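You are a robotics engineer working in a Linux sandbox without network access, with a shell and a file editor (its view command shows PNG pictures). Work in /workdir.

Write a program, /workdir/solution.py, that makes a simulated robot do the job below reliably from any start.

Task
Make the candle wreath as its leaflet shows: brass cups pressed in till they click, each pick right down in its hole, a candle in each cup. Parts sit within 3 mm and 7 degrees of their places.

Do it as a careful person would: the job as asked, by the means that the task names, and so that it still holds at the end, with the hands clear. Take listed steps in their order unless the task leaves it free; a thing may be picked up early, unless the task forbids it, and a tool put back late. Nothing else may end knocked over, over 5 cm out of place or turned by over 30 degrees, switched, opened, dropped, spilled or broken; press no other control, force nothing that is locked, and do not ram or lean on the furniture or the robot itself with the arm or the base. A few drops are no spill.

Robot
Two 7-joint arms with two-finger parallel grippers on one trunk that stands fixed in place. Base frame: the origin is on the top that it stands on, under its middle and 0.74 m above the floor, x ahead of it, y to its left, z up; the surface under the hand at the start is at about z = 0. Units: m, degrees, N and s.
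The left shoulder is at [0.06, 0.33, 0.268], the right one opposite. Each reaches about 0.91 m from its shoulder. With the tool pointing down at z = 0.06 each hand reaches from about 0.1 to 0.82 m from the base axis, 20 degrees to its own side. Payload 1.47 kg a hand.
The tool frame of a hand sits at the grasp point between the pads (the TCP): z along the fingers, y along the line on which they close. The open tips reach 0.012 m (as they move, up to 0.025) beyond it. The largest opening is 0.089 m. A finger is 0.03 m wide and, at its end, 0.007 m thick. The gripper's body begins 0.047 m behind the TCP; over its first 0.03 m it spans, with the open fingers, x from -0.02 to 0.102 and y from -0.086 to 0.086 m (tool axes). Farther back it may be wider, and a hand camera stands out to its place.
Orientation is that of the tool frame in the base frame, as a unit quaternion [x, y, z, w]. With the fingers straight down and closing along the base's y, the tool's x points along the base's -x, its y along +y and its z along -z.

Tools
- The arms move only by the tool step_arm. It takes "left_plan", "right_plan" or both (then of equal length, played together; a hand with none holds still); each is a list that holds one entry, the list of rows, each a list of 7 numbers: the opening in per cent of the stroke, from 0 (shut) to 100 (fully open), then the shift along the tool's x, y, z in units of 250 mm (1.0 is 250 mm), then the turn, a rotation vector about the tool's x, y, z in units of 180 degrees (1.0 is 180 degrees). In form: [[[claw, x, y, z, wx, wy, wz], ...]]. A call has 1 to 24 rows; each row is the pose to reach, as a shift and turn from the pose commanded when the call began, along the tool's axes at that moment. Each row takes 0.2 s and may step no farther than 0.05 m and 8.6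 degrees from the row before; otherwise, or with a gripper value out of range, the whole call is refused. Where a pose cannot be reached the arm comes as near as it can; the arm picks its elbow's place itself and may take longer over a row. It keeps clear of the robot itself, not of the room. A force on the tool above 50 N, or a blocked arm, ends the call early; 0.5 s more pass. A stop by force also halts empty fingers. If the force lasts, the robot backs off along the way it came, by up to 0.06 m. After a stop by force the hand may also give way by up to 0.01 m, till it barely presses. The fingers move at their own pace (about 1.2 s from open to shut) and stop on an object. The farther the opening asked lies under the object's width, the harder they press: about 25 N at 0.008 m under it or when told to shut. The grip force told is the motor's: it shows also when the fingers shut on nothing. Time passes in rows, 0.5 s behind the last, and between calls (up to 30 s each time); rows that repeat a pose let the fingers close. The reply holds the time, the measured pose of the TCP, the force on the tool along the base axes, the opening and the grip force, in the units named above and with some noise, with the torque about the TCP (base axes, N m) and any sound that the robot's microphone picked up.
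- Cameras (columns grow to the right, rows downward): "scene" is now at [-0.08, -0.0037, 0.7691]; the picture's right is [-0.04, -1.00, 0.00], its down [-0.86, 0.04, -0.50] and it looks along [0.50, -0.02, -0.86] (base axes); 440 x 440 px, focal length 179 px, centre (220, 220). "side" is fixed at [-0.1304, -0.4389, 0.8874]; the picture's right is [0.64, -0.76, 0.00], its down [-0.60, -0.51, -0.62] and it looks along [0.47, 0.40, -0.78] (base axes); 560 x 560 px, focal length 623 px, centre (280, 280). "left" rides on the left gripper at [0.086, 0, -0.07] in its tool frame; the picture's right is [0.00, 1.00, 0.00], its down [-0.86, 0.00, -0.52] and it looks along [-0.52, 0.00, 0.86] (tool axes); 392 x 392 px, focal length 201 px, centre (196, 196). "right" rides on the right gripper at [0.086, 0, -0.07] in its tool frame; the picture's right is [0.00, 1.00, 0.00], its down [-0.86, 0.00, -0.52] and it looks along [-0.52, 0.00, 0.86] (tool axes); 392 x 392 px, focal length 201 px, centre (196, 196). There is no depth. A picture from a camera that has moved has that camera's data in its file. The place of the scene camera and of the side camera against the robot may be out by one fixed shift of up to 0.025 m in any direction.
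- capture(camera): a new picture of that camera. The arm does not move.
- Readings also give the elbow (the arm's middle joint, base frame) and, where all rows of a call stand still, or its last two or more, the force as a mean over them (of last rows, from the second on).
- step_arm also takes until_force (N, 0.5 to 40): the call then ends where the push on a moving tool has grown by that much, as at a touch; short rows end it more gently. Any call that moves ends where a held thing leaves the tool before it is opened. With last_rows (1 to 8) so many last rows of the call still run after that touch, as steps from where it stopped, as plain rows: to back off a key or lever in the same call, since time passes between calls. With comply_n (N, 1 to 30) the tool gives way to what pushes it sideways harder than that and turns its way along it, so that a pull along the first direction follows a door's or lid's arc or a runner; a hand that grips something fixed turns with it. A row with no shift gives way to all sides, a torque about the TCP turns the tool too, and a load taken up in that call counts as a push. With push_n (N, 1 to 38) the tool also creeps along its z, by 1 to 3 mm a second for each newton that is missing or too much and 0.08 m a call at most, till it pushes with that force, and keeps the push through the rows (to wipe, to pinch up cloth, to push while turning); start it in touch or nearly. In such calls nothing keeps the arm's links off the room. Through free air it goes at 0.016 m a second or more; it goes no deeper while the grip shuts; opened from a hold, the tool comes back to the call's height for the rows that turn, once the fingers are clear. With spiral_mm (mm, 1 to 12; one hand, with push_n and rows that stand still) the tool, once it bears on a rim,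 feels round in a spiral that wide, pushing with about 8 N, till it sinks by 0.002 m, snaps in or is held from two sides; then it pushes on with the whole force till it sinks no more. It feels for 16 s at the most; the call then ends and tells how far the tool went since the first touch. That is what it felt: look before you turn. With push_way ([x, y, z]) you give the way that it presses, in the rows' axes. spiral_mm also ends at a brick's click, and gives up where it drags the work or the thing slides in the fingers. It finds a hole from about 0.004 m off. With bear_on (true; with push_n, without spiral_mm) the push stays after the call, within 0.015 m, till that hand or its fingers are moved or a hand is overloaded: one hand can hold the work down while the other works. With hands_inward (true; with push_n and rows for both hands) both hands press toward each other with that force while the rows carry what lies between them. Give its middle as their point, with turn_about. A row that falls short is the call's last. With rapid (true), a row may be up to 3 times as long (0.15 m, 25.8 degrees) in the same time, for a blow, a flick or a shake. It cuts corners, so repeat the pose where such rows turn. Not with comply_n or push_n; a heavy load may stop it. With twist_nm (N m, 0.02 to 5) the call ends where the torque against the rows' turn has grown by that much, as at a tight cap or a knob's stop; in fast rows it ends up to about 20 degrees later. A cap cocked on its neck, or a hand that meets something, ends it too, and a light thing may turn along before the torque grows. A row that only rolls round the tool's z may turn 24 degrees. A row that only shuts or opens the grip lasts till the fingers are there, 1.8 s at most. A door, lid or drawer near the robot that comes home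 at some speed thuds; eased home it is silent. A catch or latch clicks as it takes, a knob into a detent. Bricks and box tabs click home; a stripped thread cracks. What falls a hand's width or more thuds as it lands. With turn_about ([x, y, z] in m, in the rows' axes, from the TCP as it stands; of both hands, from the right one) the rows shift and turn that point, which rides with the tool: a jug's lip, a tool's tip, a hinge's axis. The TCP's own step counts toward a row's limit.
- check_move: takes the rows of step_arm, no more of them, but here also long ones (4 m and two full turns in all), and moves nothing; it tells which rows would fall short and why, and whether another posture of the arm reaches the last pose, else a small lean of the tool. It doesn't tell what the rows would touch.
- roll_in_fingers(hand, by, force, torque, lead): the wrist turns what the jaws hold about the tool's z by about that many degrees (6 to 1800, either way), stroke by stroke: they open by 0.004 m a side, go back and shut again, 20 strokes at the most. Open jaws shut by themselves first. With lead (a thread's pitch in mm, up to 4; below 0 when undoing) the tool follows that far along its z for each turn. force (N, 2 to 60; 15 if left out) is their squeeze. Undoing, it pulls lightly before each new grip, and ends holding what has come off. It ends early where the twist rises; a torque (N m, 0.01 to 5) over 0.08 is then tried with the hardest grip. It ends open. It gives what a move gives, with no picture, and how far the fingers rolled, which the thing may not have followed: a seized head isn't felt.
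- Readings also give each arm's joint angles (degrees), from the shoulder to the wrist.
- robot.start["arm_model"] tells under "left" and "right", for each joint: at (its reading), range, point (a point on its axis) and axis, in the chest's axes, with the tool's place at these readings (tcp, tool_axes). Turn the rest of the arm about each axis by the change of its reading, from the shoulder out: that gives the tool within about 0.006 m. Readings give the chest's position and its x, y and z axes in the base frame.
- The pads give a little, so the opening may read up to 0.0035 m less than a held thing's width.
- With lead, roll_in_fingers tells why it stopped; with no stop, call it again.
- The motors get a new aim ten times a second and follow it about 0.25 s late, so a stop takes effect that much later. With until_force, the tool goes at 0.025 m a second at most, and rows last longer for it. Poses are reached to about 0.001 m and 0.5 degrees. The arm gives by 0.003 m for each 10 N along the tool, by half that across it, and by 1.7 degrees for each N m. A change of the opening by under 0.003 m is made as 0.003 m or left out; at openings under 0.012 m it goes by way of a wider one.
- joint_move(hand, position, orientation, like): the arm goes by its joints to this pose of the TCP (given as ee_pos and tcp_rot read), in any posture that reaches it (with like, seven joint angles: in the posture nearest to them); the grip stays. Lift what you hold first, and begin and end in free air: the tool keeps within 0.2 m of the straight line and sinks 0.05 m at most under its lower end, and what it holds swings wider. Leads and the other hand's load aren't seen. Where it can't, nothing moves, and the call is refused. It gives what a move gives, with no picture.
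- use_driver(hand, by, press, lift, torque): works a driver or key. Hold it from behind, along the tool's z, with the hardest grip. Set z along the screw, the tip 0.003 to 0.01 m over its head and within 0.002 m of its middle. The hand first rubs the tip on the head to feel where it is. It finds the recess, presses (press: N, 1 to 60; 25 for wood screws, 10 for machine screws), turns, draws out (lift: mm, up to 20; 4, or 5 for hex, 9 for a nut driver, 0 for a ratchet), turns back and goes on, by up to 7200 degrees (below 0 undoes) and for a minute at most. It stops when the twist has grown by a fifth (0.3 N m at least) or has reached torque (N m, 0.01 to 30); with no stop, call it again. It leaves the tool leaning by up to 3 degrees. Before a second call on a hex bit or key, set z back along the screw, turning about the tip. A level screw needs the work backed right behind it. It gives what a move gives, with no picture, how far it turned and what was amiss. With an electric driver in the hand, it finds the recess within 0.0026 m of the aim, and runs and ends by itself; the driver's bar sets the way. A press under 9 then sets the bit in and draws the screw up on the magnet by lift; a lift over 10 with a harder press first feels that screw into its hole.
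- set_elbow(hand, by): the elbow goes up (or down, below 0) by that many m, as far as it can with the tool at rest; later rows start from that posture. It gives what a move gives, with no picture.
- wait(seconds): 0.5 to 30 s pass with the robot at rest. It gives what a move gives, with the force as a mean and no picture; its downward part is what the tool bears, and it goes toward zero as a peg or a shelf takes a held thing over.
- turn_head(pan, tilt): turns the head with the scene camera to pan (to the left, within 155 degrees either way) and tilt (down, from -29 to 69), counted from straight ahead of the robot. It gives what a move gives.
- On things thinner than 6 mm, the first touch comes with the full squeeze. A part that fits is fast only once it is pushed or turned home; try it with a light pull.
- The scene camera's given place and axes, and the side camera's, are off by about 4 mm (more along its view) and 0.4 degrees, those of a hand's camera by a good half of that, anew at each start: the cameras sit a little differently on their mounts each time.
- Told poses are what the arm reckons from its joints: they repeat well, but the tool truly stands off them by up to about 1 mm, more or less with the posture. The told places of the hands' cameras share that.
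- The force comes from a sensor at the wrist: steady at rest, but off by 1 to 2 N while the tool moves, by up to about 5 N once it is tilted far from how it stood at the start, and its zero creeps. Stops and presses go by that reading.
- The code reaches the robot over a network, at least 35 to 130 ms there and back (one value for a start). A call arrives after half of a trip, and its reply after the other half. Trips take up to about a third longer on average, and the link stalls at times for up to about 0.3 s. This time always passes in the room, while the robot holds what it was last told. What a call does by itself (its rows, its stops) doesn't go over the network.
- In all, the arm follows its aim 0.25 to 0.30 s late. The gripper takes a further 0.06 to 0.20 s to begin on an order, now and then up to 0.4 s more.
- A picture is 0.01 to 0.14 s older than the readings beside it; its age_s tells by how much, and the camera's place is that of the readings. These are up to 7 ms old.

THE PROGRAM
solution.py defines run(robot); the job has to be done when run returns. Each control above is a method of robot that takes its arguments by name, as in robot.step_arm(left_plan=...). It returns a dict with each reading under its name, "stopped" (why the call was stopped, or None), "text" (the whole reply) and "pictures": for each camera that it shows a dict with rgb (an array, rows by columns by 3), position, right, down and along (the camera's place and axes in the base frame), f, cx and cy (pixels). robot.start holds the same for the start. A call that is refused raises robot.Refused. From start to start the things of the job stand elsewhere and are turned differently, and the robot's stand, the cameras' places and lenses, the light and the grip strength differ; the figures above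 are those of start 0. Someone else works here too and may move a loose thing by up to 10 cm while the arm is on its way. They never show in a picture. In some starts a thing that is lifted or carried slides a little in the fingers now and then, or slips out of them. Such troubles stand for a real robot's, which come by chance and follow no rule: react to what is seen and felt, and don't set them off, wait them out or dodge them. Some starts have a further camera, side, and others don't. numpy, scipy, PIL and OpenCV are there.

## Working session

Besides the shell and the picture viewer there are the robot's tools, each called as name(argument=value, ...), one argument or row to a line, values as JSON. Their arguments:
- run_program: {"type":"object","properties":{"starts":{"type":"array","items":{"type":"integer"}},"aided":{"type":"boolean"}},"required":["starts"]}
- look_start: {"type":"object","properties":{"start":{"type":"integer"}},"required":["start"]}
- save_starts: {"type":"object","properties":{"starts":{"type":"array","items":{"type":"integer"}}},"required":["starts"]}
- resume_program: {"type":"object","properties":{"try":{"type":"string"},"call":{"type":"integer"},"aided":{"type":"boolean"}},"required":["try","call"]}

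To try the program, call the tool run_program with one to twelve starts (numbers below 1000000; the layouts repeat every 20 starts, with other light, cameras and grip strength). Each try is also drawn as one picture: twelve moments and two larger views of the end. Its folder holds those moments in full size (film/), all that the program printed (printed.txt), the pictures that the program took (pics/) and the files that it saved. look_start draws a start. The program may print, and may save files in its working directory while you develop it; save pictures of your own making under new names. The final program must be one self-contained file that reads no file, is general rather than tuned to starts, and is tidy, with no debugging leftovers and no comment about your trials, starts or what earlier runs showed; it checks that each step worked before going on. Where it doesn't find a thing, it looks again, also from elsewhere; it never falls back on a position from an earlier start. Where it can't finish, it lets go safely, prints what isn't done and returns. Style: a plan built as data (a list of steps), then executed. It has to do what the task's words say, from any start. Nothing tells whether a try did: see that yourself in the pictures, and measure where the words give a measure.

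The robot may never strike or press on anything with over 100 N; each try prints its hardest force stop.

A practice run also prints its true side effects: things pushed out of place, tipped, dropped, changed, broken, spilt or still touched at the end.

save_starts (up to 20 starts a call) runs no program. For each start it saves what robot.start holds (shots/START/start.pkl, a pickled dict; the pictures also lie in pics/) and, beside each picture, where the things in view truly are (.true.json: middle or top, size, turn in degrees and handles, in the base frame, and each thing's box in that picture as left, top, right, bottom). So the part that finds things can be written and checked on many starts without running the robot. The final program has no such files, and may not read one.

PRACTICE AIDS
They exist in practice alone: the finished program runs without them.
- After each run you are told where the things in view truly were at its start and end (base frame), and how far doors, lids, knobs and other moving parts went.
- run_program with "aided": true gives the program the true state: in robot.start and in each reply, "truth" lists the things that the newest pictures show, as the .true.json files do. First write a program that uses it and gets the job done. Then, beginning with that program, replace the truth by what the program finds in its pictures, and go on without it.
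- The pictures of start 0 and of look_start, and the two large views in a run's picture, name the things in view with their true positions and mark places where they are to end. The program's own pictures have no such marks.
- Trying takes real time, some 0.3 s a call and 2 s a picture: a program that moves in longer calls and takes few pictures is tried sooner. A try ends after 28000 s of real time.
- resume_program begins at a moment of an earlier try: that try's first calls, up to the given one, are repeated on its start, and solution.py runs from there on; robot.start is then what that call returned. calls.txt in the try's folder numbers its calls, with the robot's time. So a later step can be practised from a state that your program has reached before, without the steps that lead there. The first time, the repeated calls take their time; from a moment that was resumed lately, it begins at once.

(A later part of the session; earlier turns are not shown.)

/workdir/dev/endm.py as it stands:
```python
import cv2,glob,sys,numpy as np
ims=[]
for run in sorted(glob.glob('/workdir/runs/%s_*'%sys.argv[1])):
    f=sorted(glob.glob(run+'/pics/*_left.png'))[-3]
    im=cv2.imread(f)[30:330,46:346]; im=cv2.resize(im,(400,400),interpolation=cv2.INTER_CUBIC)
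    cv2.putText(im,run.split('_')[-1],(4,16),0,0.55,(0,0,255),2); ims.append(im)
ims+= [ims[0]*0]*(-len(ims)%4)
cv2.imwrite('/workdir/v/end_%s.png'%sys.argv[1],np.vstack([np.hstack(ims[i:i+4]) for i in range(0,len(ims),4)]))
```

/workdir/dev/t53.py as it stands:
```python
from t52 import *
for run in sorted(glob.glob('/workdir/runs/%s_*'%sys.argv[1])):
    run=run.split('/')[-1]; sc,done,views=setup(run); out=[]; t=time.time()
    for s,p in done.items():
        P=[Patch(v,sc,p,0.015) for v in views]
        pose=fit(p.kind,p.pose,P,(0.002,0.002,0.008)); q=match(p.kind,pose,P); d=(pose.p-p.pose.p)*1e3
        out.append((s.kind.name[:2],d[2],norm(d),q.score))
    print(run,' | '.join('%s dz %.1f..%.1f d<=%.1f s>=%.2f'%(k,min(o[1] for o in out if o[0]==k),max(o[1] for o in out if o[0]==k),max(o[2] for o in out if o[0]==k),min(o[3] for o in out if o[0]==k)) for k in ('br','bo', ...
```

run_program(
  starts=[100,101,103,105,107,108,109,111,112,114,118,119],
)

```text
start 100: the program ran to its end; ended at 787 s after 393 calls; force stops 0; side effects: none; picture: runs/022_start100/film.png
truly, at the start (base frame, m): red candle middle [0.435, -0.295, 0.055], turned -90.0 degrees; boxwood pick middle [0.225, -0.295, 0.045], turned -90.0 degrees; sunflower pick middle [0.365, -0.225, 0.039], turned -90.0 degrees; eucalyptus pick middle [0.295, -0.295, 0.045], turned -90.0 degrees; red candle middle [0.435, -0.225, 0.055], turned -90.0 degrees; boxwood pick middle [0.225, -0.225, 0.045], turned -90.0 degrees; check pompom pick middle [0.365, -0.295, 0.045], turned -90.0 degrees; eucalyptus pick middle [0.295, -0.225, 0.045], turned -90.0 degrees; red candle middle [0.435, 0.265, 0.055], turned -90.0 degrees; boxwood pick middle [0.225, 0.265, 0.045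], turned -90.0 degrees; sunflower pick middle [0.365, 0.195, 0.039], turned -90.0 degrees; eucalyptus pick middle [0.295, 0.265, 0.045], turned -90.0 degrees; red candle middle [0.435, 0.195, 0.055], turned -90.0 degrees; boxwood pick middle [0.225, 0.195, 0.045], turned -90.0 degrees; check pompom pick middle [0.365, 0.265, 0.045], turned -90.0 degrees; eucalyptus pick middle [0.295, 0.195, 0.045], turned -90.0 degrees
truly, at the end (base frame, m): red candle middle [0.408, -0.094, 0.085], turned -90.0 degrees; boxwood pick middle [0.432, -0.058, 0.049], turned -38.0 degrees; sunflower pick middle [0.441, -0.016, 0.043], turned -8.0 degrees; eucalyptus pick middle [0.371, -0.117, 0.049], turned -60.0 degrees; red candle middle [0.251, -0.093, 0.085], turned -90.0 degrees; boxwood pick middle [0.286, -0.118, 0.049], turned -105.0 degrees; check pompom pick middle [0.329, -0.126, 0.049], turned -90.0 degrees; eucalyptus pick middle [0.227, -0.057, 0.049], turned -120.0 degrees; red candle middle [0.252, 0.064, 0.085], turned -90.0 degrees; boxwood pick middle [0.227, 0.028, 0.049], turned -52.0 degrees; sunflower pick middle [0.219, -0.015, 0.043], turned -8.0 degrees; eucalyptus pick middle [0.288, 0.088, 0.049], turned -44.0 degrees; red candle middle [0.408, 0.064, 0.085], turned -90.0 degrees; boxwood pick middle [0.372, 0.088, 0.049], turned -97.0 degrees; check pompom pick middle [0.329, 0.096, 0.049], turned -172.0 degrees; eucalyptus pick middle [0.432, 0.028, 0.049], turned -120.0 degrees

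start 101: the program ran to its end; ended at 1000 s after 505 calls; force stops 0; side effects: none; picture: runs/022_start101/film.png
truly, at the start (base frame, m): red candle middle [0.485, -0.245, 0.055], turned -90.0 degrees; boxwood pick middle [0.275, -0.245, 0.045], turned -90.0 degrees; sunflower pick middle [0.45, -0.132, 0.021], turned 129.0 degrees; eucalyptus pick middle [0.345, -0.245, 0.045], turned -90.0 degrees; red candle middle [0.485, -0.175, 0.055], turned -90.0 degrees; boxwood pick middle [0.275, -0.175, 0.045], turned -90.0 degrees; check pompom pick middle [0.415, -0.245, 0.045], turned -90.0 degrees; eucalyptus pick middle [0.345, -0.175, 0.045], turned -90.0 degrees; red candle middle [0.485, 0.315, 0.055], turned -90.0 degrees; boxwood pick middle [0.275, 0.315, 0.045], turned -90.0 degrees; sunflower pick middle [0.415, 0.245, 0.039], turned -90.0 degrees; eucalyptus pick middle [0.345, 0.315, 0.045], turned -90.0 degrees; red candle middle [0.485, 0.245, 0.055], turned -90.0 degrees; boxwood pick middle [0.275, 0.245, 0.045], turned -90.0 degrees; check pompom pick middle [0.415, 0.315, 0.045], turned -90.0 degrees; eucalyptus pick middle [0.345, 0.245, 0.045], turned -90.0 degrees
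truly, at the end (base frame, m): red candle middle [0.458, -0.042, 0.085], turned -90.0 degrees; boxwood pick middle [0.482, -0.007, 0.049], turned -42.0 degrees; sunflower pick middle [0.269, 0.036, 0.043], turned -96.0 degrees; eucalyptus pick middle [0.422, -0.066, 0.049], turned -45.0 degrees; red candle middle [0.301, -0.042, 0.085], turned -90.0 degrees; boxwood pick middle [0.337, -0.066, 0.049], turned -110.0 degrees; check pompom pick middle [0.379, -0.075, 0.049], turned -90.0 degrees; eucalyptus pick middle [0.278, -0.006, 0.049], turned -120.0 degrees; red candle middle [0.302, 0.115, 0.085], turned -90.0 degrees; boxwood pick middle [0.278, 0.079, 0.049], turned -51.0 degrees; sunflower pick middle [0.491, 0.036, 0.043], turned -8.0 degrees; eucalyptus pick middle [0.338, 0.139, 0.049], turned -61.0 degrees; red candle middle [0.459, 0.114, 0.085], turned -82.0 degrees; boxwood pick middle [0.423, 0.138, 0.049], turned -97.0 degrees; check pompom pick middle [0.38, 0.147, 0.049], turned -90.0 degrees; eucalyptus pick middle [0.482, 0.079, 0.049], turned -120.0 degrees

start 103: the program ran to its end; ended at 802 s after 419 calls; force stops 0; side effects: none; picture: runs/022_start103/film.png
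truly, at the start (base frame, m): red candle middle [0.435, -0.345, 0.055], turned -90.0 degrees; boxwood pick middle [0.225, -0.345, 0.045], turned -90.0 degrees; sunflower pick middle [0.365, -0.275, 0.039], turned -90.0 degrees; eucalyptus pick middle [0.295, -0.345, 0.045], turned -90.0 degrees; red candle middle [0.435, -0.275, 0.055], turned -90.0 degrees; boxwood pick middle [0.225, -0.275, 0.045], turned -90.0 degrees; check pompom pick middle [0.365, -0.345, 0.045], turned -90.0 degrees; eucalyptus pick middle [0.295, -0.275, 0.045], turned -90.0 degrees; red candle middle [0.435, 0.215, 0.055], turned -90.0 degrees; boxwood pick middle [0.225, 0.215, 0.045], turned -90.0 degrees; sunflower pick middle [0.365, 0.145, 0.039], turned -90.0 degrees; eucalyptus pick middle [0.295, 0.215, 0.045], turned -90.0 degrees; red candle middle [0.435, 0.145, 0.055], turned -90.0 degrees; boxwood pick middle [0.225, 0.145, 0.045], turned -90.0 degrees; check pompom pick middle [0.365, 0.215, 0.045], turned -90.0 degrees; eucalyptus pick middle [0.295, 0.145, 0.045], turned -90.0 degrees
truly, at the end (base frame, m): red candle middle [0.409, -0.142, 0.085], turned -90.0 degrees; boxwood pick middle [0.432, -0.107, 0.049], turned -37.0 degrees; sunflower pick middle [0.219, -0.064, 0.043], turned -172.0 degrees; eucalyptus pick middle [0.372, -0.166, 0.049], turned -60.0 degrees; red candle middle [0.251, -0.142, 0.085], turned -90.0 degrees; boxwood pick middle [0.288, -0.166, 0.049], turned -105.0 degrees; check pompom pick middle [0.329, -0.175, 0.049], turned -90.0 degrees; eucalyptus pick middle [0.227, -0.106, 0.049], turned -120.0 degrees; red candle middle [0.252, 0.014, 0.085], turned -90.0 degrees; boxwood pick middle [0.228, -0.021, 0.049], turned -143.0 degrees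; sunflower pick middle [0.441, -0.065, 0.043], turned -8.0 degrees; eucalyptus pick middle [0.288, 0.038, 0.049], turned -61.0 degrees; red candle middle [0.409, 0.014, 0.085], turned -90.0 degrees; boxwood pick middle [0.373, 0.038, 0.049], turned -90.0 degrees; check pompom pick middle [0.33, 0.047, 0.049], turned -90.0 degrees; eucalyptus pick middle [0.432, -0.022, 0.049], turned -120.0 degrees

start 105: the program ran to its end; ended at 843 s after 430 calls; force stops 0; side effects: none; picture: runs/022_start105/film.png
truly, at the start (base frame, m): red candle middle [0.435, -0.395, 0.055], turned -90.0 degrees; boxwood pick middle [0.225, -0.395, 0.045], turned -90.0 degrees; sunflower pick middle [0.365, -0.325, 0.039], turned -90.0 degrees; eucalyptus pick middle [0.295, -0.395, 0.045], turned -90.0 degrees; red candle middle [0.435, -0.325, 0.055], turned -90.0 degrees; boxwood pick middle [0.225, -0.325, 0.045], turned -90.0 degrees; check pompom pick middle [0.365, -0.395, 0.045], turned -90.0 degrees; eucalyptus pick middle [0.295, -0.325, 0.045], turned -90.0 degrees; red candle middle [0.435, 0.165, 0.055], turned -90.0 degrees; boxwood pick middle [0.225, 0.165, 0.045], turned -90.0 degrees; sunflower pick middle [0.365, 0.095, 0.039], turned -90.0 degrees; eucalyptus pick middle [0.295, 0.165, 0.045], turned -90.0 degrees; red candle middle [0.435, 0.095, 0.055], turned -90.0 degrees; boxwood pick middle [0.225, 0.095, 0.045], turned -90.0 degrees; check pompom pick middle [0.365, 0.165, 0.045], turned -90.0 degrees; eucalyptus pick middle [0.295, 0.095, 0.045], turned -90.0 degrees
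truly, at the end (base frame, m): red candle middle [0.41, -0.193, 0.085], turned -90.0 degrees; boxwood pick middle [0.433, -0.158, 0.049], turned -37.0 degrees; sunflower pick middle [0.442, -0.115, 0.043], turned -67.0 degrees; eucalyptus pick middle [0.373, -0.218, 0.049], turned -139.0 degrees; red candle middle [0.253, -0.193, 0.085], turned -75.0 degrees; boxwood pick middle [0.289, -0.218, 0.049], turned -105.0 degrees; check pompom pick middle [0.331, -0.226, 0.049], turned -90.0 degrees; eucalyptus pick middle [0.229, -0.158, 0.049], turned 7.0 degrees; red candle middle [0.253, -0.037, 0.085], turned -90.0 degrees; boxwood pick middle [0.229, -0.073, 0.049], turned -42.0 degrees; sunflower pick middle [0.22, -0.115, 0.043], turned 6.0 degrees; eucalyptus pick middle [0.289, -0.013, 0.049], turned -61.0 degrees; red candle middle [0.41, -0.037, 0.085], turned -90.0 degrees; boxwood pick middle [0.373, -0.013, 0.049], turned -97.0 degrees; check pompom pick middle [0.331, -0.005, 0.049], turned -161.0 degrees; eucalyptus pick middle [0.433, -0.073, 0.049], turned -120.0 degrees
Setback: the brass cup left the fingers.
Setback: the brass cup left the fingers.

start 107: the program ran to its end; ended at 827 s after 422 calls; force stops 0; side effects: none; picture: runs/022_start107/film.png
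truly, at the start (base frame, m): red candle middle [0.485, -0.245, 0.055], turned -90.0 degrees; boxwood pick middle [0.275, -0.245, 0.045], turned -90.0 degrees; sunflower pick middle [0.415, -0.175, 0.039], turned -90.0 degrees; eucalyptus pick middle [0.345, -0.245, 0.045], turned -90.0 degrees; red candle middle [0.485, -0.175, 0.055], turned -90.0 degrees; boxwood pick middle [0.275, -0.175, 0.045], turned -90.0 degrees; check pompom pick middle [0.415, -0.245, 0.045], turned -90.0 degrees; eucalyptus pick middle [0.345, -0.175, 0.045], turned -90.0 degrees; red candle middle [0.485, 0.315, 0.055], turned -90.0 degrees; boxwood pick middle [0.275, 0.315, 0.045], turned -90.0 degrees; sunflower pick middle [0.415, 0.245, 0.039], turned -90.0 degrees; eucalyptus pick middle [0.345, 0.315, 0.045], turned -90.0 degrees; red candle middle [0.485, 0.245, 0.055], turned -90.0 degrees; boxwood pick middle [0.275, 0.245, 0.045], turned -90.0 degrees; check pompom pick middle [0.415, 0.315, 0.045], turned -90.0 degrees; eucalyptus pick middle [0.345, 0.245, 0.045], turned -90.0 degrees
truly, at the end (base frame, m): red candle middle [0.458, -0.042, 0.085], turned -90.0 degrees; boxwood pick middle [0.481, -0.007, 0.049], turned -69.0 degrees; sunflower pick middle [0.268, 0.035, 0.043], turned -8.0 degrees; eucalyptus pick middle [0.422, -0.066, 0.049], turned -44.0 degrees; red candle middle [0.3, -0.042, 0.085], turned -90.0 degrees; boxwood pick middle [0.337, -0.066, 0.049], turned -98.0 degrees; check pompom pick middle [0.379, -0.075, 0.049], turned -90.0 degrees; eucalyptus pick middle [0.277, -0.006, 0.049], turned -120.0 degrees; red candle middle [0.301, 0.114, 0.085], turned -90.0 degrees; boxwood pick middle [0.277, 0.079, 0.049], turned -44.0 degrees; sunflower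 pick middle [0.49, 0.036, 0.043], turned -172.0 degrees; eucalyptus pick middle [0.337, 0.138, 0.049], turned -60.0 degrees; red candle middle [0.458, 0.115, 0.085], turned -90.0 degrees; boxwood pick middle [0.421, 0.139, 0.049], turned -97.0 degrees; check pompom pick middle [0.379, 0.147, 0.049], turned -90.0 degrees; eucalyptus pick middle [0.481, 0.078, 0.049], turned -120.0 degrees

start 108: the program ran to its end; ended at 875 s after 447 calls; force stops 0; side effects: none; picture: runs/022_start108/film.png
truly, at the start (base frame, m): red candle middle [0.435, -0.295, 0.055], turned -90.0 degrees; boxwood pick middle [0.225, -0.295, 0.045], turned -90.0 degrees; sunflower pick middle [0.408, -0.178, 0.021], turned 113.0 degrees; eucalyptus pick middle [0.295, -0.295, 0.045], turned -90.0 degrees; red candle middle [0.435, -0.225, 0.055], turned -90.0 degrees; boxwood pick middle [0.225, -0.225, 0.045], turned -90.0 degrees; check pompom pick middle [0.365, -0.295, 0.045], turned -90.0 degrees; eucalyptus pick middle [0.295, -0.225, 0.045], turned -90.0 degrees; red candle middle [0.435, 0.265, 0.055], turned -90.0 degrees; boxwood pick middle [0.225, 0.265, 0.045], turned -90.0 degrees; sunflower pick middle [0.365, 0.195, 0.039], turned -90.0 degrees; eucalyptus pick middle [0.295, 0.265, 0.045], turned -90.0 degrees; red candle middle [0.435, 0.195, 0.055], turned -90.0 degrees; boxwood pick middle [0.225, 0.195, 0.045], turned -90.0 degrees; check pompom pick middle [0.365, 0.265, 0.045], turned -90.0 degrees; eucalyptus pick middle [0.295, 0.195, 0.045], turned -90.0 degrees
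truly, at the end (base frame, m): red candle middle [0.408, -0.093, 0.085], turned -90.0 degrees; boxwood pick middle [0.432, -0.058, 0.049], turned -36.0 degrees; sunflower pick middle [0.218, -0.015, 0.043], turned -18.0 degrees; eucalyptus pick middle [0.372, -0.118, 0.049], turned -61.0 degrees; red candle middle [0.251, -0.094, 0.085], turned -90.0 degrees; boxwood pick middle [0.287, -0.118, 0.049], turned -105.0 degrees; check pompom pick middle [0.329, -0.126, 0.049], turned -90.0 degrees; eucalyptus pick middle [0.227, -0.057, 0.049], turned -120.0 degrees; red candle middle [0.251, 0.063, 0.085], turned -90.0 degrees; boxwood pick middle [0.227, 0.027, 0.049], turned -51.0 degrees; sunflower pick middle [0.44, -0.016, 0.043], turned -8.0 degrees; eucalyptus pick middle [0.287, 0.087, 0.049], turned -53.0 degrees; red candle middle [0.409, 0.063, 0.085], turned -90.0 degrees; boxwood pick middle [0.372, 0.087, 0.049], turned -97.0 degrees; check pompom pick middle [0.33, 0.096, 0.049], turned -90.0 degrees; eucalyptus pick middle [0.432, 0.027, 0.049], turned -120.0 degrees
Setback: the fingers met something on their way to the sunflower pick.

start 109: the program ran to its end; ended at 757 s after 380 calls; force stops 0; side effects: none; picture: runs/022_start109/film.png
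truly, at the start (base frame, m): red candle middle [0.485, -0.345, 0.055], turned -90.0 degrees; boxwood pick middle [0.275, -0.345, 0.045], turned -90.0 degrees; sunflower pick middle [0.415, -0.275, 0.039], turned -90.0 degrees; eucalyptus pick middle [0.345, -0.345, 0.045], turned -90.0 degrees; red candle middle [0.485, -0.275, 0.055], turned -90.0 degrees; boxwood pick middle [0.275, -0.275, 0.045], turned -90.0 degrees; check pompom pick middle [0.415, -0.345, 0.045], turned -90.0 degrees; eucalyptus pick middle [0.345, -0.275, 0.045], turned -90.0 degrees; red candle middle [0.485, 0.215, 0.055], turned -90.0 degrees; boxwood pick middle [0.275, 0.215, 0.045], turned -90.0 degrees; sunflower pick middle [0.415, 0.145, 0.039], turned -90.0 degrees; eucalyptus pick middle [0.345, 0.215, 0.045], turned -90.0 degrees; red candle middle [0.485, 0.145, 0.055], turned -90.0 degrees; boxwood pick middle [0.275, 0.145, 0.045], turned -90.0 degrees; check pompom pick middle [0.415, 0.215, 0.045], turned -90.0 degrees; eucalyptus pick middle [0.345, 0.145, 0.045], turned -90.0 degrees
truly, at the end (base frame, m): red candle middle [0.457, -0.145, 0.085], turned -90.0 degrees; boxwood pick middle [0.481, -0.109, 0.049], turned -44.0 degrees; sunflower pick middle [0.49, -0.067, 0.043], turned -7.0 degrees; eucalyptus pick middle [0.421, -0.169, 0.049], turned -62.0 degrees; red candle middle [0.3, -0.144, 0.085], turned -90.0 degrees; boxwood pick middle [0.335, -0.168, 0.049], turned -105.0 degrees; check pompom pick middle [0.378, -0.177, 0.049], turned -90.0 degrees; eucalyptus pick middle [0.276, -0.108, 0.049], turned -120.0 degrees; red candle middle [0.301, 0.013, 0.085], turned -90.0 degrees; boxwood pick middle [0.277, -0.023, 0.049], turned -52.0 degrees;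 sunflower pick middle [0.268, -0.066, 0.043], turned -8.0 degrees; eucalyptus pick middle [0.337, 0.036, 0.049], turned -60.0 degrees; red candle middle [0.458, 0.012, 0.085], turned -90.0 degrees; boxwood pick middle [0.422, 0.036, 0.049], turned -97.0 degrees; check pompom pick middle [0.379, 0.045, 0.049], turned -172.0 degrees; eucalyptus pick middle [0.481, -0.024, 0.049], turned -120.0 degrees

start 111: the program ran to its end; ended at 855 s after 439 calls; force stops 0; side effects: none; picture: runs/022_start111/film.png
truly, at the start (base frame, m): red candle middle [0.435, -0.195, 0.055], turned -90.0 degrees; boxwood pick middle [0.225, -0.195, 0.045], turned -90.0 degrees; sunflower pick middle [0.365, -0.125, 0.039], turned -90.0 degrees; eucalyptus pick middle [0.295, -0.195, 0.045], turned -90.0 degrees; red candle middle [0.435, -0.125, 0.055], turned -90.0 degrees; boxwood pick middle [0.225, -0.125, 0.045], turned -90.0 degrees; check pompom pick middle [0.365, -0.195, 0.045], turned -90.0 degrees; eucalyptus pick middle [0.295, -0.125, 0.045], turned -90.0 degrees; red candle middle [0.435, 0.365, 0.055], turned -90.0 degrees; boxwood pick middle [0.225, 0.365, 0.045], turned -90.0 degrees; sunflower pick middle [0.365, 0.295, 0.039], turned -90.0 degrees; eucalyptus pick middle [0.295, 0.365, 0.045], turned -90.0 degrees; red candle middle [0.435, 0.295, 0.055], turned -90.0 degrees; boxwood pick middle [0.225, 0.295, 0.045], turned -90.0 degrees; check pompom pick middle [0.365, 0.365, 0.045], turned -90.0 degrees; eucalyptus pick middle [0.295, 0.295, 0.045], turned -90.0 degrees
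truly, at the end (base frame, m): red candle middle [0.408, 0.006, 0.085], turned -90.0 degrees; boxwood pick middle [0.432, 0.042, 0.049], turned -36.0 degrees; sunflower pick middle [0.441, 0.085, 0.043], turned -7.0 degrees; eucalyptus pick middle [0.373, -0.018, 0.049], turned -61.0 degrees; red candle middle [0.252, 0.006, 0.085], turned -90.0 degrees; boxwood pick middle [0.287, -0.018, 0.049], turned -98.0 degrees; check pompom pick middle [0.33, -0.027, 0.049], turned -90.0 degrees; eucalyptus pick middle [0.228, 0.042, 0.049], turned -120.0 degrees; red candle middle [0.252, 0.163, 0.085], turned -15.0 degrees; boxwood pick middle [0.227, 0.126, 0.049], turned -52.0 degrees; sunflower pick middle [0.219, 0.084, 0.043], turned -7.0 degrees; eucalyptus pick middle [0.287, 0.186, 0.049], turned -45.0 degrees; red candle middle [0.409, 0.163, 0.085], turned -90.0 degrees; boxwood pick middle [0.373, 0.187, 0.049], turned -97.0 degrees; check pompom pick middle [0.33, 0.195, 0.049], turned -171.0 degrees; eucalyptus pick middle [0.433, 0.127, 0.049], turned -120.0 degrees
Setback: the brass cup doesn't sit right.
Setback: the brass cup doesn't sit right.

start 112: the program ran to its end; ended at 807 s after 412 calls; force stops 0; side effects: none; picture: runs/022_start112/film.png
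truly, at the start (base frame, m): red candle middle [0.485, -0.195, 0.055], turned -90.0 degrees; boxwood pick middle [0.275, -0.195, 0.045], turned -90.0 degrees; sunflower pick middle [0.415, -0.125, 0.039], turned -90.0 degrees; eucalyptus pick middle [0.345, -0.195, 0.045], turned -90.0 degrees; red candle middle [0.485, -0.125, 0.055], turned -90.0 degrees; boxwood pick middle [0.275, -0.125, 0.045], turned -90.0 degrees; check pompom pick middle [0.415, -0.195, 0.045], turned -90.0 degrees; eucalyptus pick middle [0.345, -0.125, 0.045], turned -90.0 degrees; red candle middle [0.485, 0.365, 0.055], turned -90.0 degrees; boxwood pick middle [0.275, 0.365, 0.045], turned -90.0 degrees; sunflower pick middle [0.415, 0.295, 0.039], turned -90.0 degrees; eucalyptus pick middle [0.345, 0.365, 0.045], turned -90.0 degrees; red candle middle [0.485, 0.295, 0.055], turned -90.0 degrees; boxwood pick middle [0.275, 0.295, 0.045], turned -90.0 degrees; check pompom pick middle [0.415, 0.365, 0.045], turned -90.0 degrees; eucalyptus pick middle [0.345, 0.295, 0.045], turned -90.0 degrees
truly, at the end (base frame, m): red candle middle [0.458, 0.007, 0.085], turned -90.0 degrees; boxwood pick middle [0.482, 0.043, 0.049], turned -44.0 degrees; sunflower pick middle [0.269, 0.086, 0.043], turned -8.0 degrees; eucalyptus pick middle [0.422, -0.017, 0.049], turned -61.0 degrees; red candle middle [0.301, 0.008, 0.085], turned -90.0 degrees; boxwood pick middle [0.337, -0.016, 0.049], turned -97.0 degrees; check pompom pick middle [0.379, -0.025, 0.049], turned -90.0 degrees; eucalyptus pick middle [0.277, 0.044, 0.049], turned -120.0 degrees; red candle middle [0.303, 0.165, 0.085], turned -90.0 degrees; boxwood pick middle [0.278, 0.129, 0.049], turned -51.0 degrees; sunflower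 pick middle [0.491, 0.085, 0.043], turned -1.0 degrees; eucalyptus pick middle [0.339, 0.189, 0.049], turned -60.0 degrees; red candle middle [0.46, 0.164, 0.085], turned -90.0 degrees; boxwood pick middle [0.423, 0.189, 0.049], turned -98.0 degrees; check pompom pick middle [0.381, 0.197, 0.049], turned -90.0 degrees; eucalyptus pick middle [0.483, 0.128, 0.049], turned -120.0 degrees

start 114: the program ran to its end; ended at 810 s after 413 calls; force stops 0; side effects: none; picture: runs/022_start114/film.png
truly, at the start (base frame, m): red candle middle [0.485, -0.245, 0.055], turned -90.0 degrees; boxwood pick middle [0.275, -0.245, 0.045], turned -90.0 degrees; sunflower pick middle [0.415, -0.175, 0.039], turned -90.0 degrees; eucalyptus pick middle [0.345, -0.245, 0.045], turned -90.0 degrees; red candle middle [0.485, -0.175, 0.055], turned -90.0 degrees; boxwood pick middle [0.275, -0.175, 0.045], turned -90.0 degrees; check pompom pick middle [0.415, -0.245, 0.045], turned -90.0 degrees; eucalyptus pick middle [0.345, -0.175, 0.045], turned -90.0 degrees; red candle middle [0.485, 0.315, 0.055], turned -90.0 degrees; boxwood pick middle [0.275, 0.315, 0.045], turned -90.0 degrees; sunflower pick middle [0.415, 0.245, 0.039], turned -90.0 degrees; eucalyptus pick middle [0.345, 0.315, 0.045], turned -90.0 degrees; red candle middle [0.485, 0.245, 0.055], turned -90.0 degrees; boxwood pick middle [0.275, 0.245, 0.045], turned -90.0 degrees; check pompom pick middle [0.415, 0.315, 0.045], turned -90.0 degrees; eucalyptus pick middle [0.345, 0.245, 0.045], turned -90.0 degrees
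truly, at the end (base frame, m): red candle middle [0.458, -0.043, 0.085], turned -90.0 degrees; boxwood pick middle [0.481, -0.007, 0.049], turned -44.0 degrees; sunflower pick middle [0.491, 0.035, 0.043], turned -15.0 degrees; eucalyptus pick middle [0.422, -0.067, 0.049], turned -45.0 degrees; red candle middle [0.301, -0.042, 0.085], turned -90.0 degrees; boxwood pick middle [0.336, -0.067, 0.049], turned -97.0 degrees; check pompom pick middle [0.379, -0.075, 0.049], turned -90.0 degrees; eucalyptus pick middle [0.277, -0.006, 0.049], turned -120.0 degrees; red candle middle [0.301, 0.115, 0.085], turned -90.0 degrees; boxwood pick middle [0.277, 0.079, 0.049], turned -44.0 degrees; sunflower pick middle [0.268, 0.036, 0.043], turned -8.0 degrees; eucalyptus pick middle [0.337, 0.138, 0.049], turned -60.0 degrees; red candle middle [0.458, 0.115, 0.085], turned -90.0 degrees; boxwood pick middle [0.422, 0.138, 0.049], turned -96.0 degrees; check pompom pick middle [0.379, 0.147, 0.049], turned -171.0 degrees; eucalyptus pick middle [0.482, 0.078, 0.049], turned -120.0 degrees
Setback: the fingers met something on their way to the brass cup.

start 118: the program ran to its end; ended at 769 s after 392 calls; force stops 0; side effects: none; picture: runs/022_start118/film.png
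truly, at the start (base frame, m): red candle middle [0.485, -0.195, 0.055], turned -90.0 degrees; boxwood pick middle [0.275, -0.195, 0.045], turned -90.0 degrees; sunflower pick middle [0.415, -0.125, 0.039], turned -90.0 degrees; eucalyptus pick middle [0.345, -0.195, 0.045], turned -90.0 degrees; red candle middle [0.485, -0.125, 0.055], turned -90.0 degrees; boxwood pick middle [0.275, -0.125, 0.045], turned -90.0 degrees; check pompom pick middle [0.415, -0.195, 0.045], turned -90.0 degrees; eucalyptus pick middle [0.345, -0.125, 0.045], turned -90.0 degrees; red candle middle [0.485, 0.365, 0.055], turned -90.0 degrees; boxwood pick middle [0.275, 0.365, 0.045], turned -90.0 degrees; sunflower pick middle [0.415, 0.295, 0.039], turned -90.0 degrees; eucalyptus pick middle [0.345, 0.365, 0.045], turned -90.0 degrees; red candle middle [0.485, 0.295, 0.055], turned -90.0 degrees; boxwood pick middle [0.268, 0.231, 0.024], turned 84.0 degrees; check pompom pick middle [0.415, 0.365, 0.045], turned -90.0 degrees; eucalyptus pick middle [0.345, 0.295, 0.045], turned -90.0 degrees
truly, at the end (base frame, m): red candle middle [0.459, 0.007, 0.085], turned -90.0 degrees; boxwood pick middle [0.338, -0.018, 0.049], turned -120.0 degrees; sunflower pick middle [0.491, 0.086, 0.043], turned 0.0 degrees; eucalyptus pick middle [0.423, -0.017, 0.049], turned -61.0 degrees; red candle middle [0.302, 0.007, 0.085], turned -90.0 degrees; boxwood pick middle [0.278, 0.128, 0.049], turned -60.0 degrees; check pompom pick middle [0.38, -0.026, 0.049], turned -90.0 degrees; eucalyptus pick middle [0.278, 0.043, 0.049], turned -120.0 degrees; red candle middle [0.302, 0.163, 0.085], turned -90.0 degrees; boxwood pick middle [0.423, 0.188, 0.049], turned -98.0 degrees; sunflower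 pick middle [0.27, 0.085, 0.043], turned -8.0 degrees; eucalyptus pick middle [0.338, 0.188, 0.049], turned -129.0 degrees; red candle middle [0.458, 0.164, 0.085], turned -90.0 degrees; boxwood pick middle [0.483, 0.042, 0.049], turned -126.0 degrees; check pompom pick middle [0.381, 0.196, 0.049], turned -172.0 degrees; eucalyptus pick middle [0.483, 0.128, 0.049], turned -69.0 degrees

start 119: the program ran to its end; ended at 926 s after 454 calls; force stops 0; side effects: none; picture: runs/022_start119/film.png
truly, at the start (base frame, m): red candle middle [0.485, -0.345, 0.055], turned -90.0 degrees; boxwood pick middle [0.275, -0.345, 0.045], turned -90.0 degrees; sunflower pick middle [0.415, -0.275, 0.039], turned -90.0 degrees; eucalyptus pick middle [0.345, -0.345, 0.045], turned -90.0 degrees; red candle middle [0.485, -0.275, 0.055], turned -90.0 degrees; boxwood pick middle [0.275, -0.275, 0.045], turned -90.0 degrees; check pompom pick middle [0.415, -0.345, 0.045], turned -90.0 degrees; eucalyptus pick middle [0.345, -0.275, 0.045], turned -90.0 degrees; red candle middle [0.485, 0.215, 0.055], turned -90.0 degrees; boxwood pick middle [0.275, 0.215, 0.045], turned -90.0 degrees; sunflower pick middle [0.415, 0.145, 0.039], turned -90.0 degrees; eucalyptus pick middle [0.345, 0.215, 0.045], turned -90.0 degrees; red candle middle [0.485, 0.145, 0.055], turned -90.0 degrees; boxwood pick middle [0.275, 0.145, 0.045], turned -90.0 degrees; check pompom pick middle [0.415, 0.215, 0.045], turned -90.0 degrees; eucalyptus pick middle [0.345, 0.145, 0.045], turned -90.0 degrees
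truly, at the end (base frame, m): red candle middle [0.458, -0.142, 0.085], turned -97.0 degrees; boxwood pick middle [0.481, -0.107, 0.049], turned -44.0 degrees; sunflower pick middle [0.49, -0.064, 0.043], turned 0.0 degrees; eucalyptus pick middle [0.421, -0.167, 0.049], turned -60.0 degrees; red candle middle [0.301, -0.142, 0.085], turned -90.0 degrees; boxwood pick middle [0.336, -0.166, 0.049], turned -105.0 degrees; check pompom pick middle [0.379, -0.175, 0.049], turned -90.0 degrees; eucalyptus pick middle [0.276, -0.106, 0.049], turned -120.0 degrees; red candle middle [0.301, 0.015, 0.085], turned -90.0 degrees; boxwood pick middle [0.277, -0.021, 0.049], turned -41.0 degrees; sunflower pick middle [0.268, -0.064, 0.043], turned -8.0 degrees; eucalyptus pick middle [0.337, 0.039, 0.049], turned -43.0 degrees; red candle middle [0.457, 0.015, 0.085], turned -90.0 degrees; boxwood pick middle [0.422, 0.039, 0.049], turned -96.0 degrees; check pompom pick middle [0.379, 0.047, 0.049], turned -170.0 degrees; eucalyptus pick middle [0.481, -0.021, 0.049], turned -120.0 degrees
Setback: the brass cup doesn't sit right.
```

```bash
cd /workdir; export OMP_NUM_THREADS=1; cmp solution.py v/final_022.py && echo same; wc -l solution.py; ls tries 2>/dev/null | tail -15; ls; timeout 500 python dev/t53.py 022 | tail -40
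```

```text
same
1482 solution.py
build.sh
dev
pics
runs
shots
solution.py
src
src_v1
src_v2
src_v3
src_v4
src_v5
src_v6
start0
v
022_start100 br dz 0.9..2.1 d<=2.4 s>=0.90 | bo dz -0.4..0.2 d<=1.3 s>=0.94 | eu dz -0.5..0.8 d<=1.9 s>=0.87 | su dz 0.2..0.3 d<=0.8 s>=0.89 | po dz -0.5..-0.1 d<=1.3 s>=0.85 | ca dz 0.3..1.2 d<=1.6 s>=0.85
022_start101 br dz 0.5..2.4 d<=2.5 s>=0.85 | bo dz -0.9..0.1 d<=1.4 s>=0.94 | eu dz -1.0..0.6 d<=2.1 s>=0.89 | su dz -0.8..-0.4 d<=1.4 s>=0.90 | po dz -0.5..-0.5 d<=1.3 s>=0.82 | ca dz 0.3..1.5 d<=2.3 s>=0.85
022_start103 br dz 1.2..1.8 d<=2.1 s>=0.86 | bo dz -0.5..0.5 d<=1.7 s>=0.94 | eu dz -0.7..0.8 d<=2.4 s>=0.89 | su dz -0.0..0.5 d<=1.5 s>=0.88 | po dz -0.4..0.1 d<=1.2 s>=0.85 | ca dz 0.6..1.8 d<=2.2 s>=0.85
022_start105 br dz 1.4..2.4 d<=2.9 s>=0.83 | bo dz -0.3..0.6 d<=1.7 s>=0.93 | eu dz -0.7..1.5 d<=2.5 s>=0.90 | su dz 0.5..0.5 d<=1.2 s>=0.88 | po dz 0.2..0.3 d<=1.5 s>=0.85 | ca dz 1.5..2.1 d<=2.5 s>=0.83
022_start107 br dz 1.2..3.3 d<=3.6 s>=0.80 | bo dz -0.2..0.5 d<=2.5 s>=0.92 | eu dz -1.4..0.9 d<=3.0 s>=0.89 | su dz 0.5..0.5 d<=2.4 s>=0.89 | po dz -0.4..0.2 d<=2.0 s>=0.83 | ca dz 0.9..1.6 d<=2.2 s>=0.84
022_start108 br dz 1.3..2.2 d<=2.5 s>=0.85 | bo dz -0.6..0.5 d<=1.1 s>=0.94 | eu dz -0.6..0.6 d<=1.5 s>=0.90 | su dz 0.1..0.5 d<=1.3 s>=0.88 | po dz -0.3..-0.1 d<=1.0 s>=0.88 | ca dz 0.0..1.1 d<=1.2 s>=0.85
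022_start109 br dz 1.2..1.9 d<=2.2 s>=0.86 | bo dz -0.4..0.3 d<=1.5 s>=0.93 | eu dz -0.4..0.7 d<=2.0 s>=0.90 | su dz 0.5..1.0 d<=1.1 s>=0.88 | po dz -0.3..0.1 d<=1.1 s>=0.86 | ca dz 0.5..1.5 d<=2.1 s>=0.86
022_start111 br dz 1.4..3.4 d<=3.5 s>=0.81 | bo dz -0.7..0.6 d<=2.0 s>=0.92 | eu dz -1.1..1.0 d<=2.3 s>=0.90 | su dz 0.1..0.7 d<=1.8 s>=0.89 | po dz -0.4..-0.0 d<=1.5 s>=0.86 | ca dz 0.7..1.9 d<=2.7 s>=0.85
022_start112 br dz 0.8..2.3 d<=2.4 s>=0.84 | bo dz -0.6..0.1 d<=1.5 s>=0.93 | eu dz -1.4..0.9 d<=2.2 s>=0.89 | su dz -0.3..0.6 d<=1.5 s>=0.89 | po dz -0.2..-0.1 d<=1.0 s>=0.85 | ca dz 0.3..2.0 d<=2.5 s>=0.85
022_start114 br dz 1.0..2.5 d<=2.6 s>=0.86 | bo dz -0.7..0.3 d<=1.4 s>=0.93 | eu dz -1.1..0.7 d<=1.7 s>=0.88 | su dz -1.0..-0.3 d<=1.1 s>=0.88 | po dz -0.4..-0.0 d<=1.5 s>=0.82 | ca dz 0.4..1.1 d<=1.5 s>=0.85
022_start118 br dz 0.7..2.6 d<=2.7 s>=0.85 | bo dz -0.4..-0.1 d<=1.4 s>=0.94 | eu dz -1.2..-0.0 d<=1.9 s>=0.89 | su dz -0.9..0.0 d<=1.8 s>=0.89 | po dz -0.1..-0.0 d<=1.1 s>=0.85 | ca dz 0.4..1.3 d<=1.8 s>=0.86
022_start119 br dz 0.4..2.3 d<=2.6 s>=0.82 | bo dz -0.8..0.0 d<=1.2 s>=0.92 | eu dz -1.2..0.3 d<=1.7 s>=0.90 | su dz -0.6..0.2 d<=1.3 s>=0.88 | po dz -0.9..-0.6 d<=1.5 s>=0.86 | ca dz 0.5..1.3 d<=1.6 s>=0.84
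```

```bash
cd /workdir; export OMP_NUM_THREADS=1; timeout 300 python dev/endm.py 022; ls -la v/end_022.png
```

```text
-rw-r--r-- 1 agent agent 2911507 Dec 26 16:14 v/end_022.png
```

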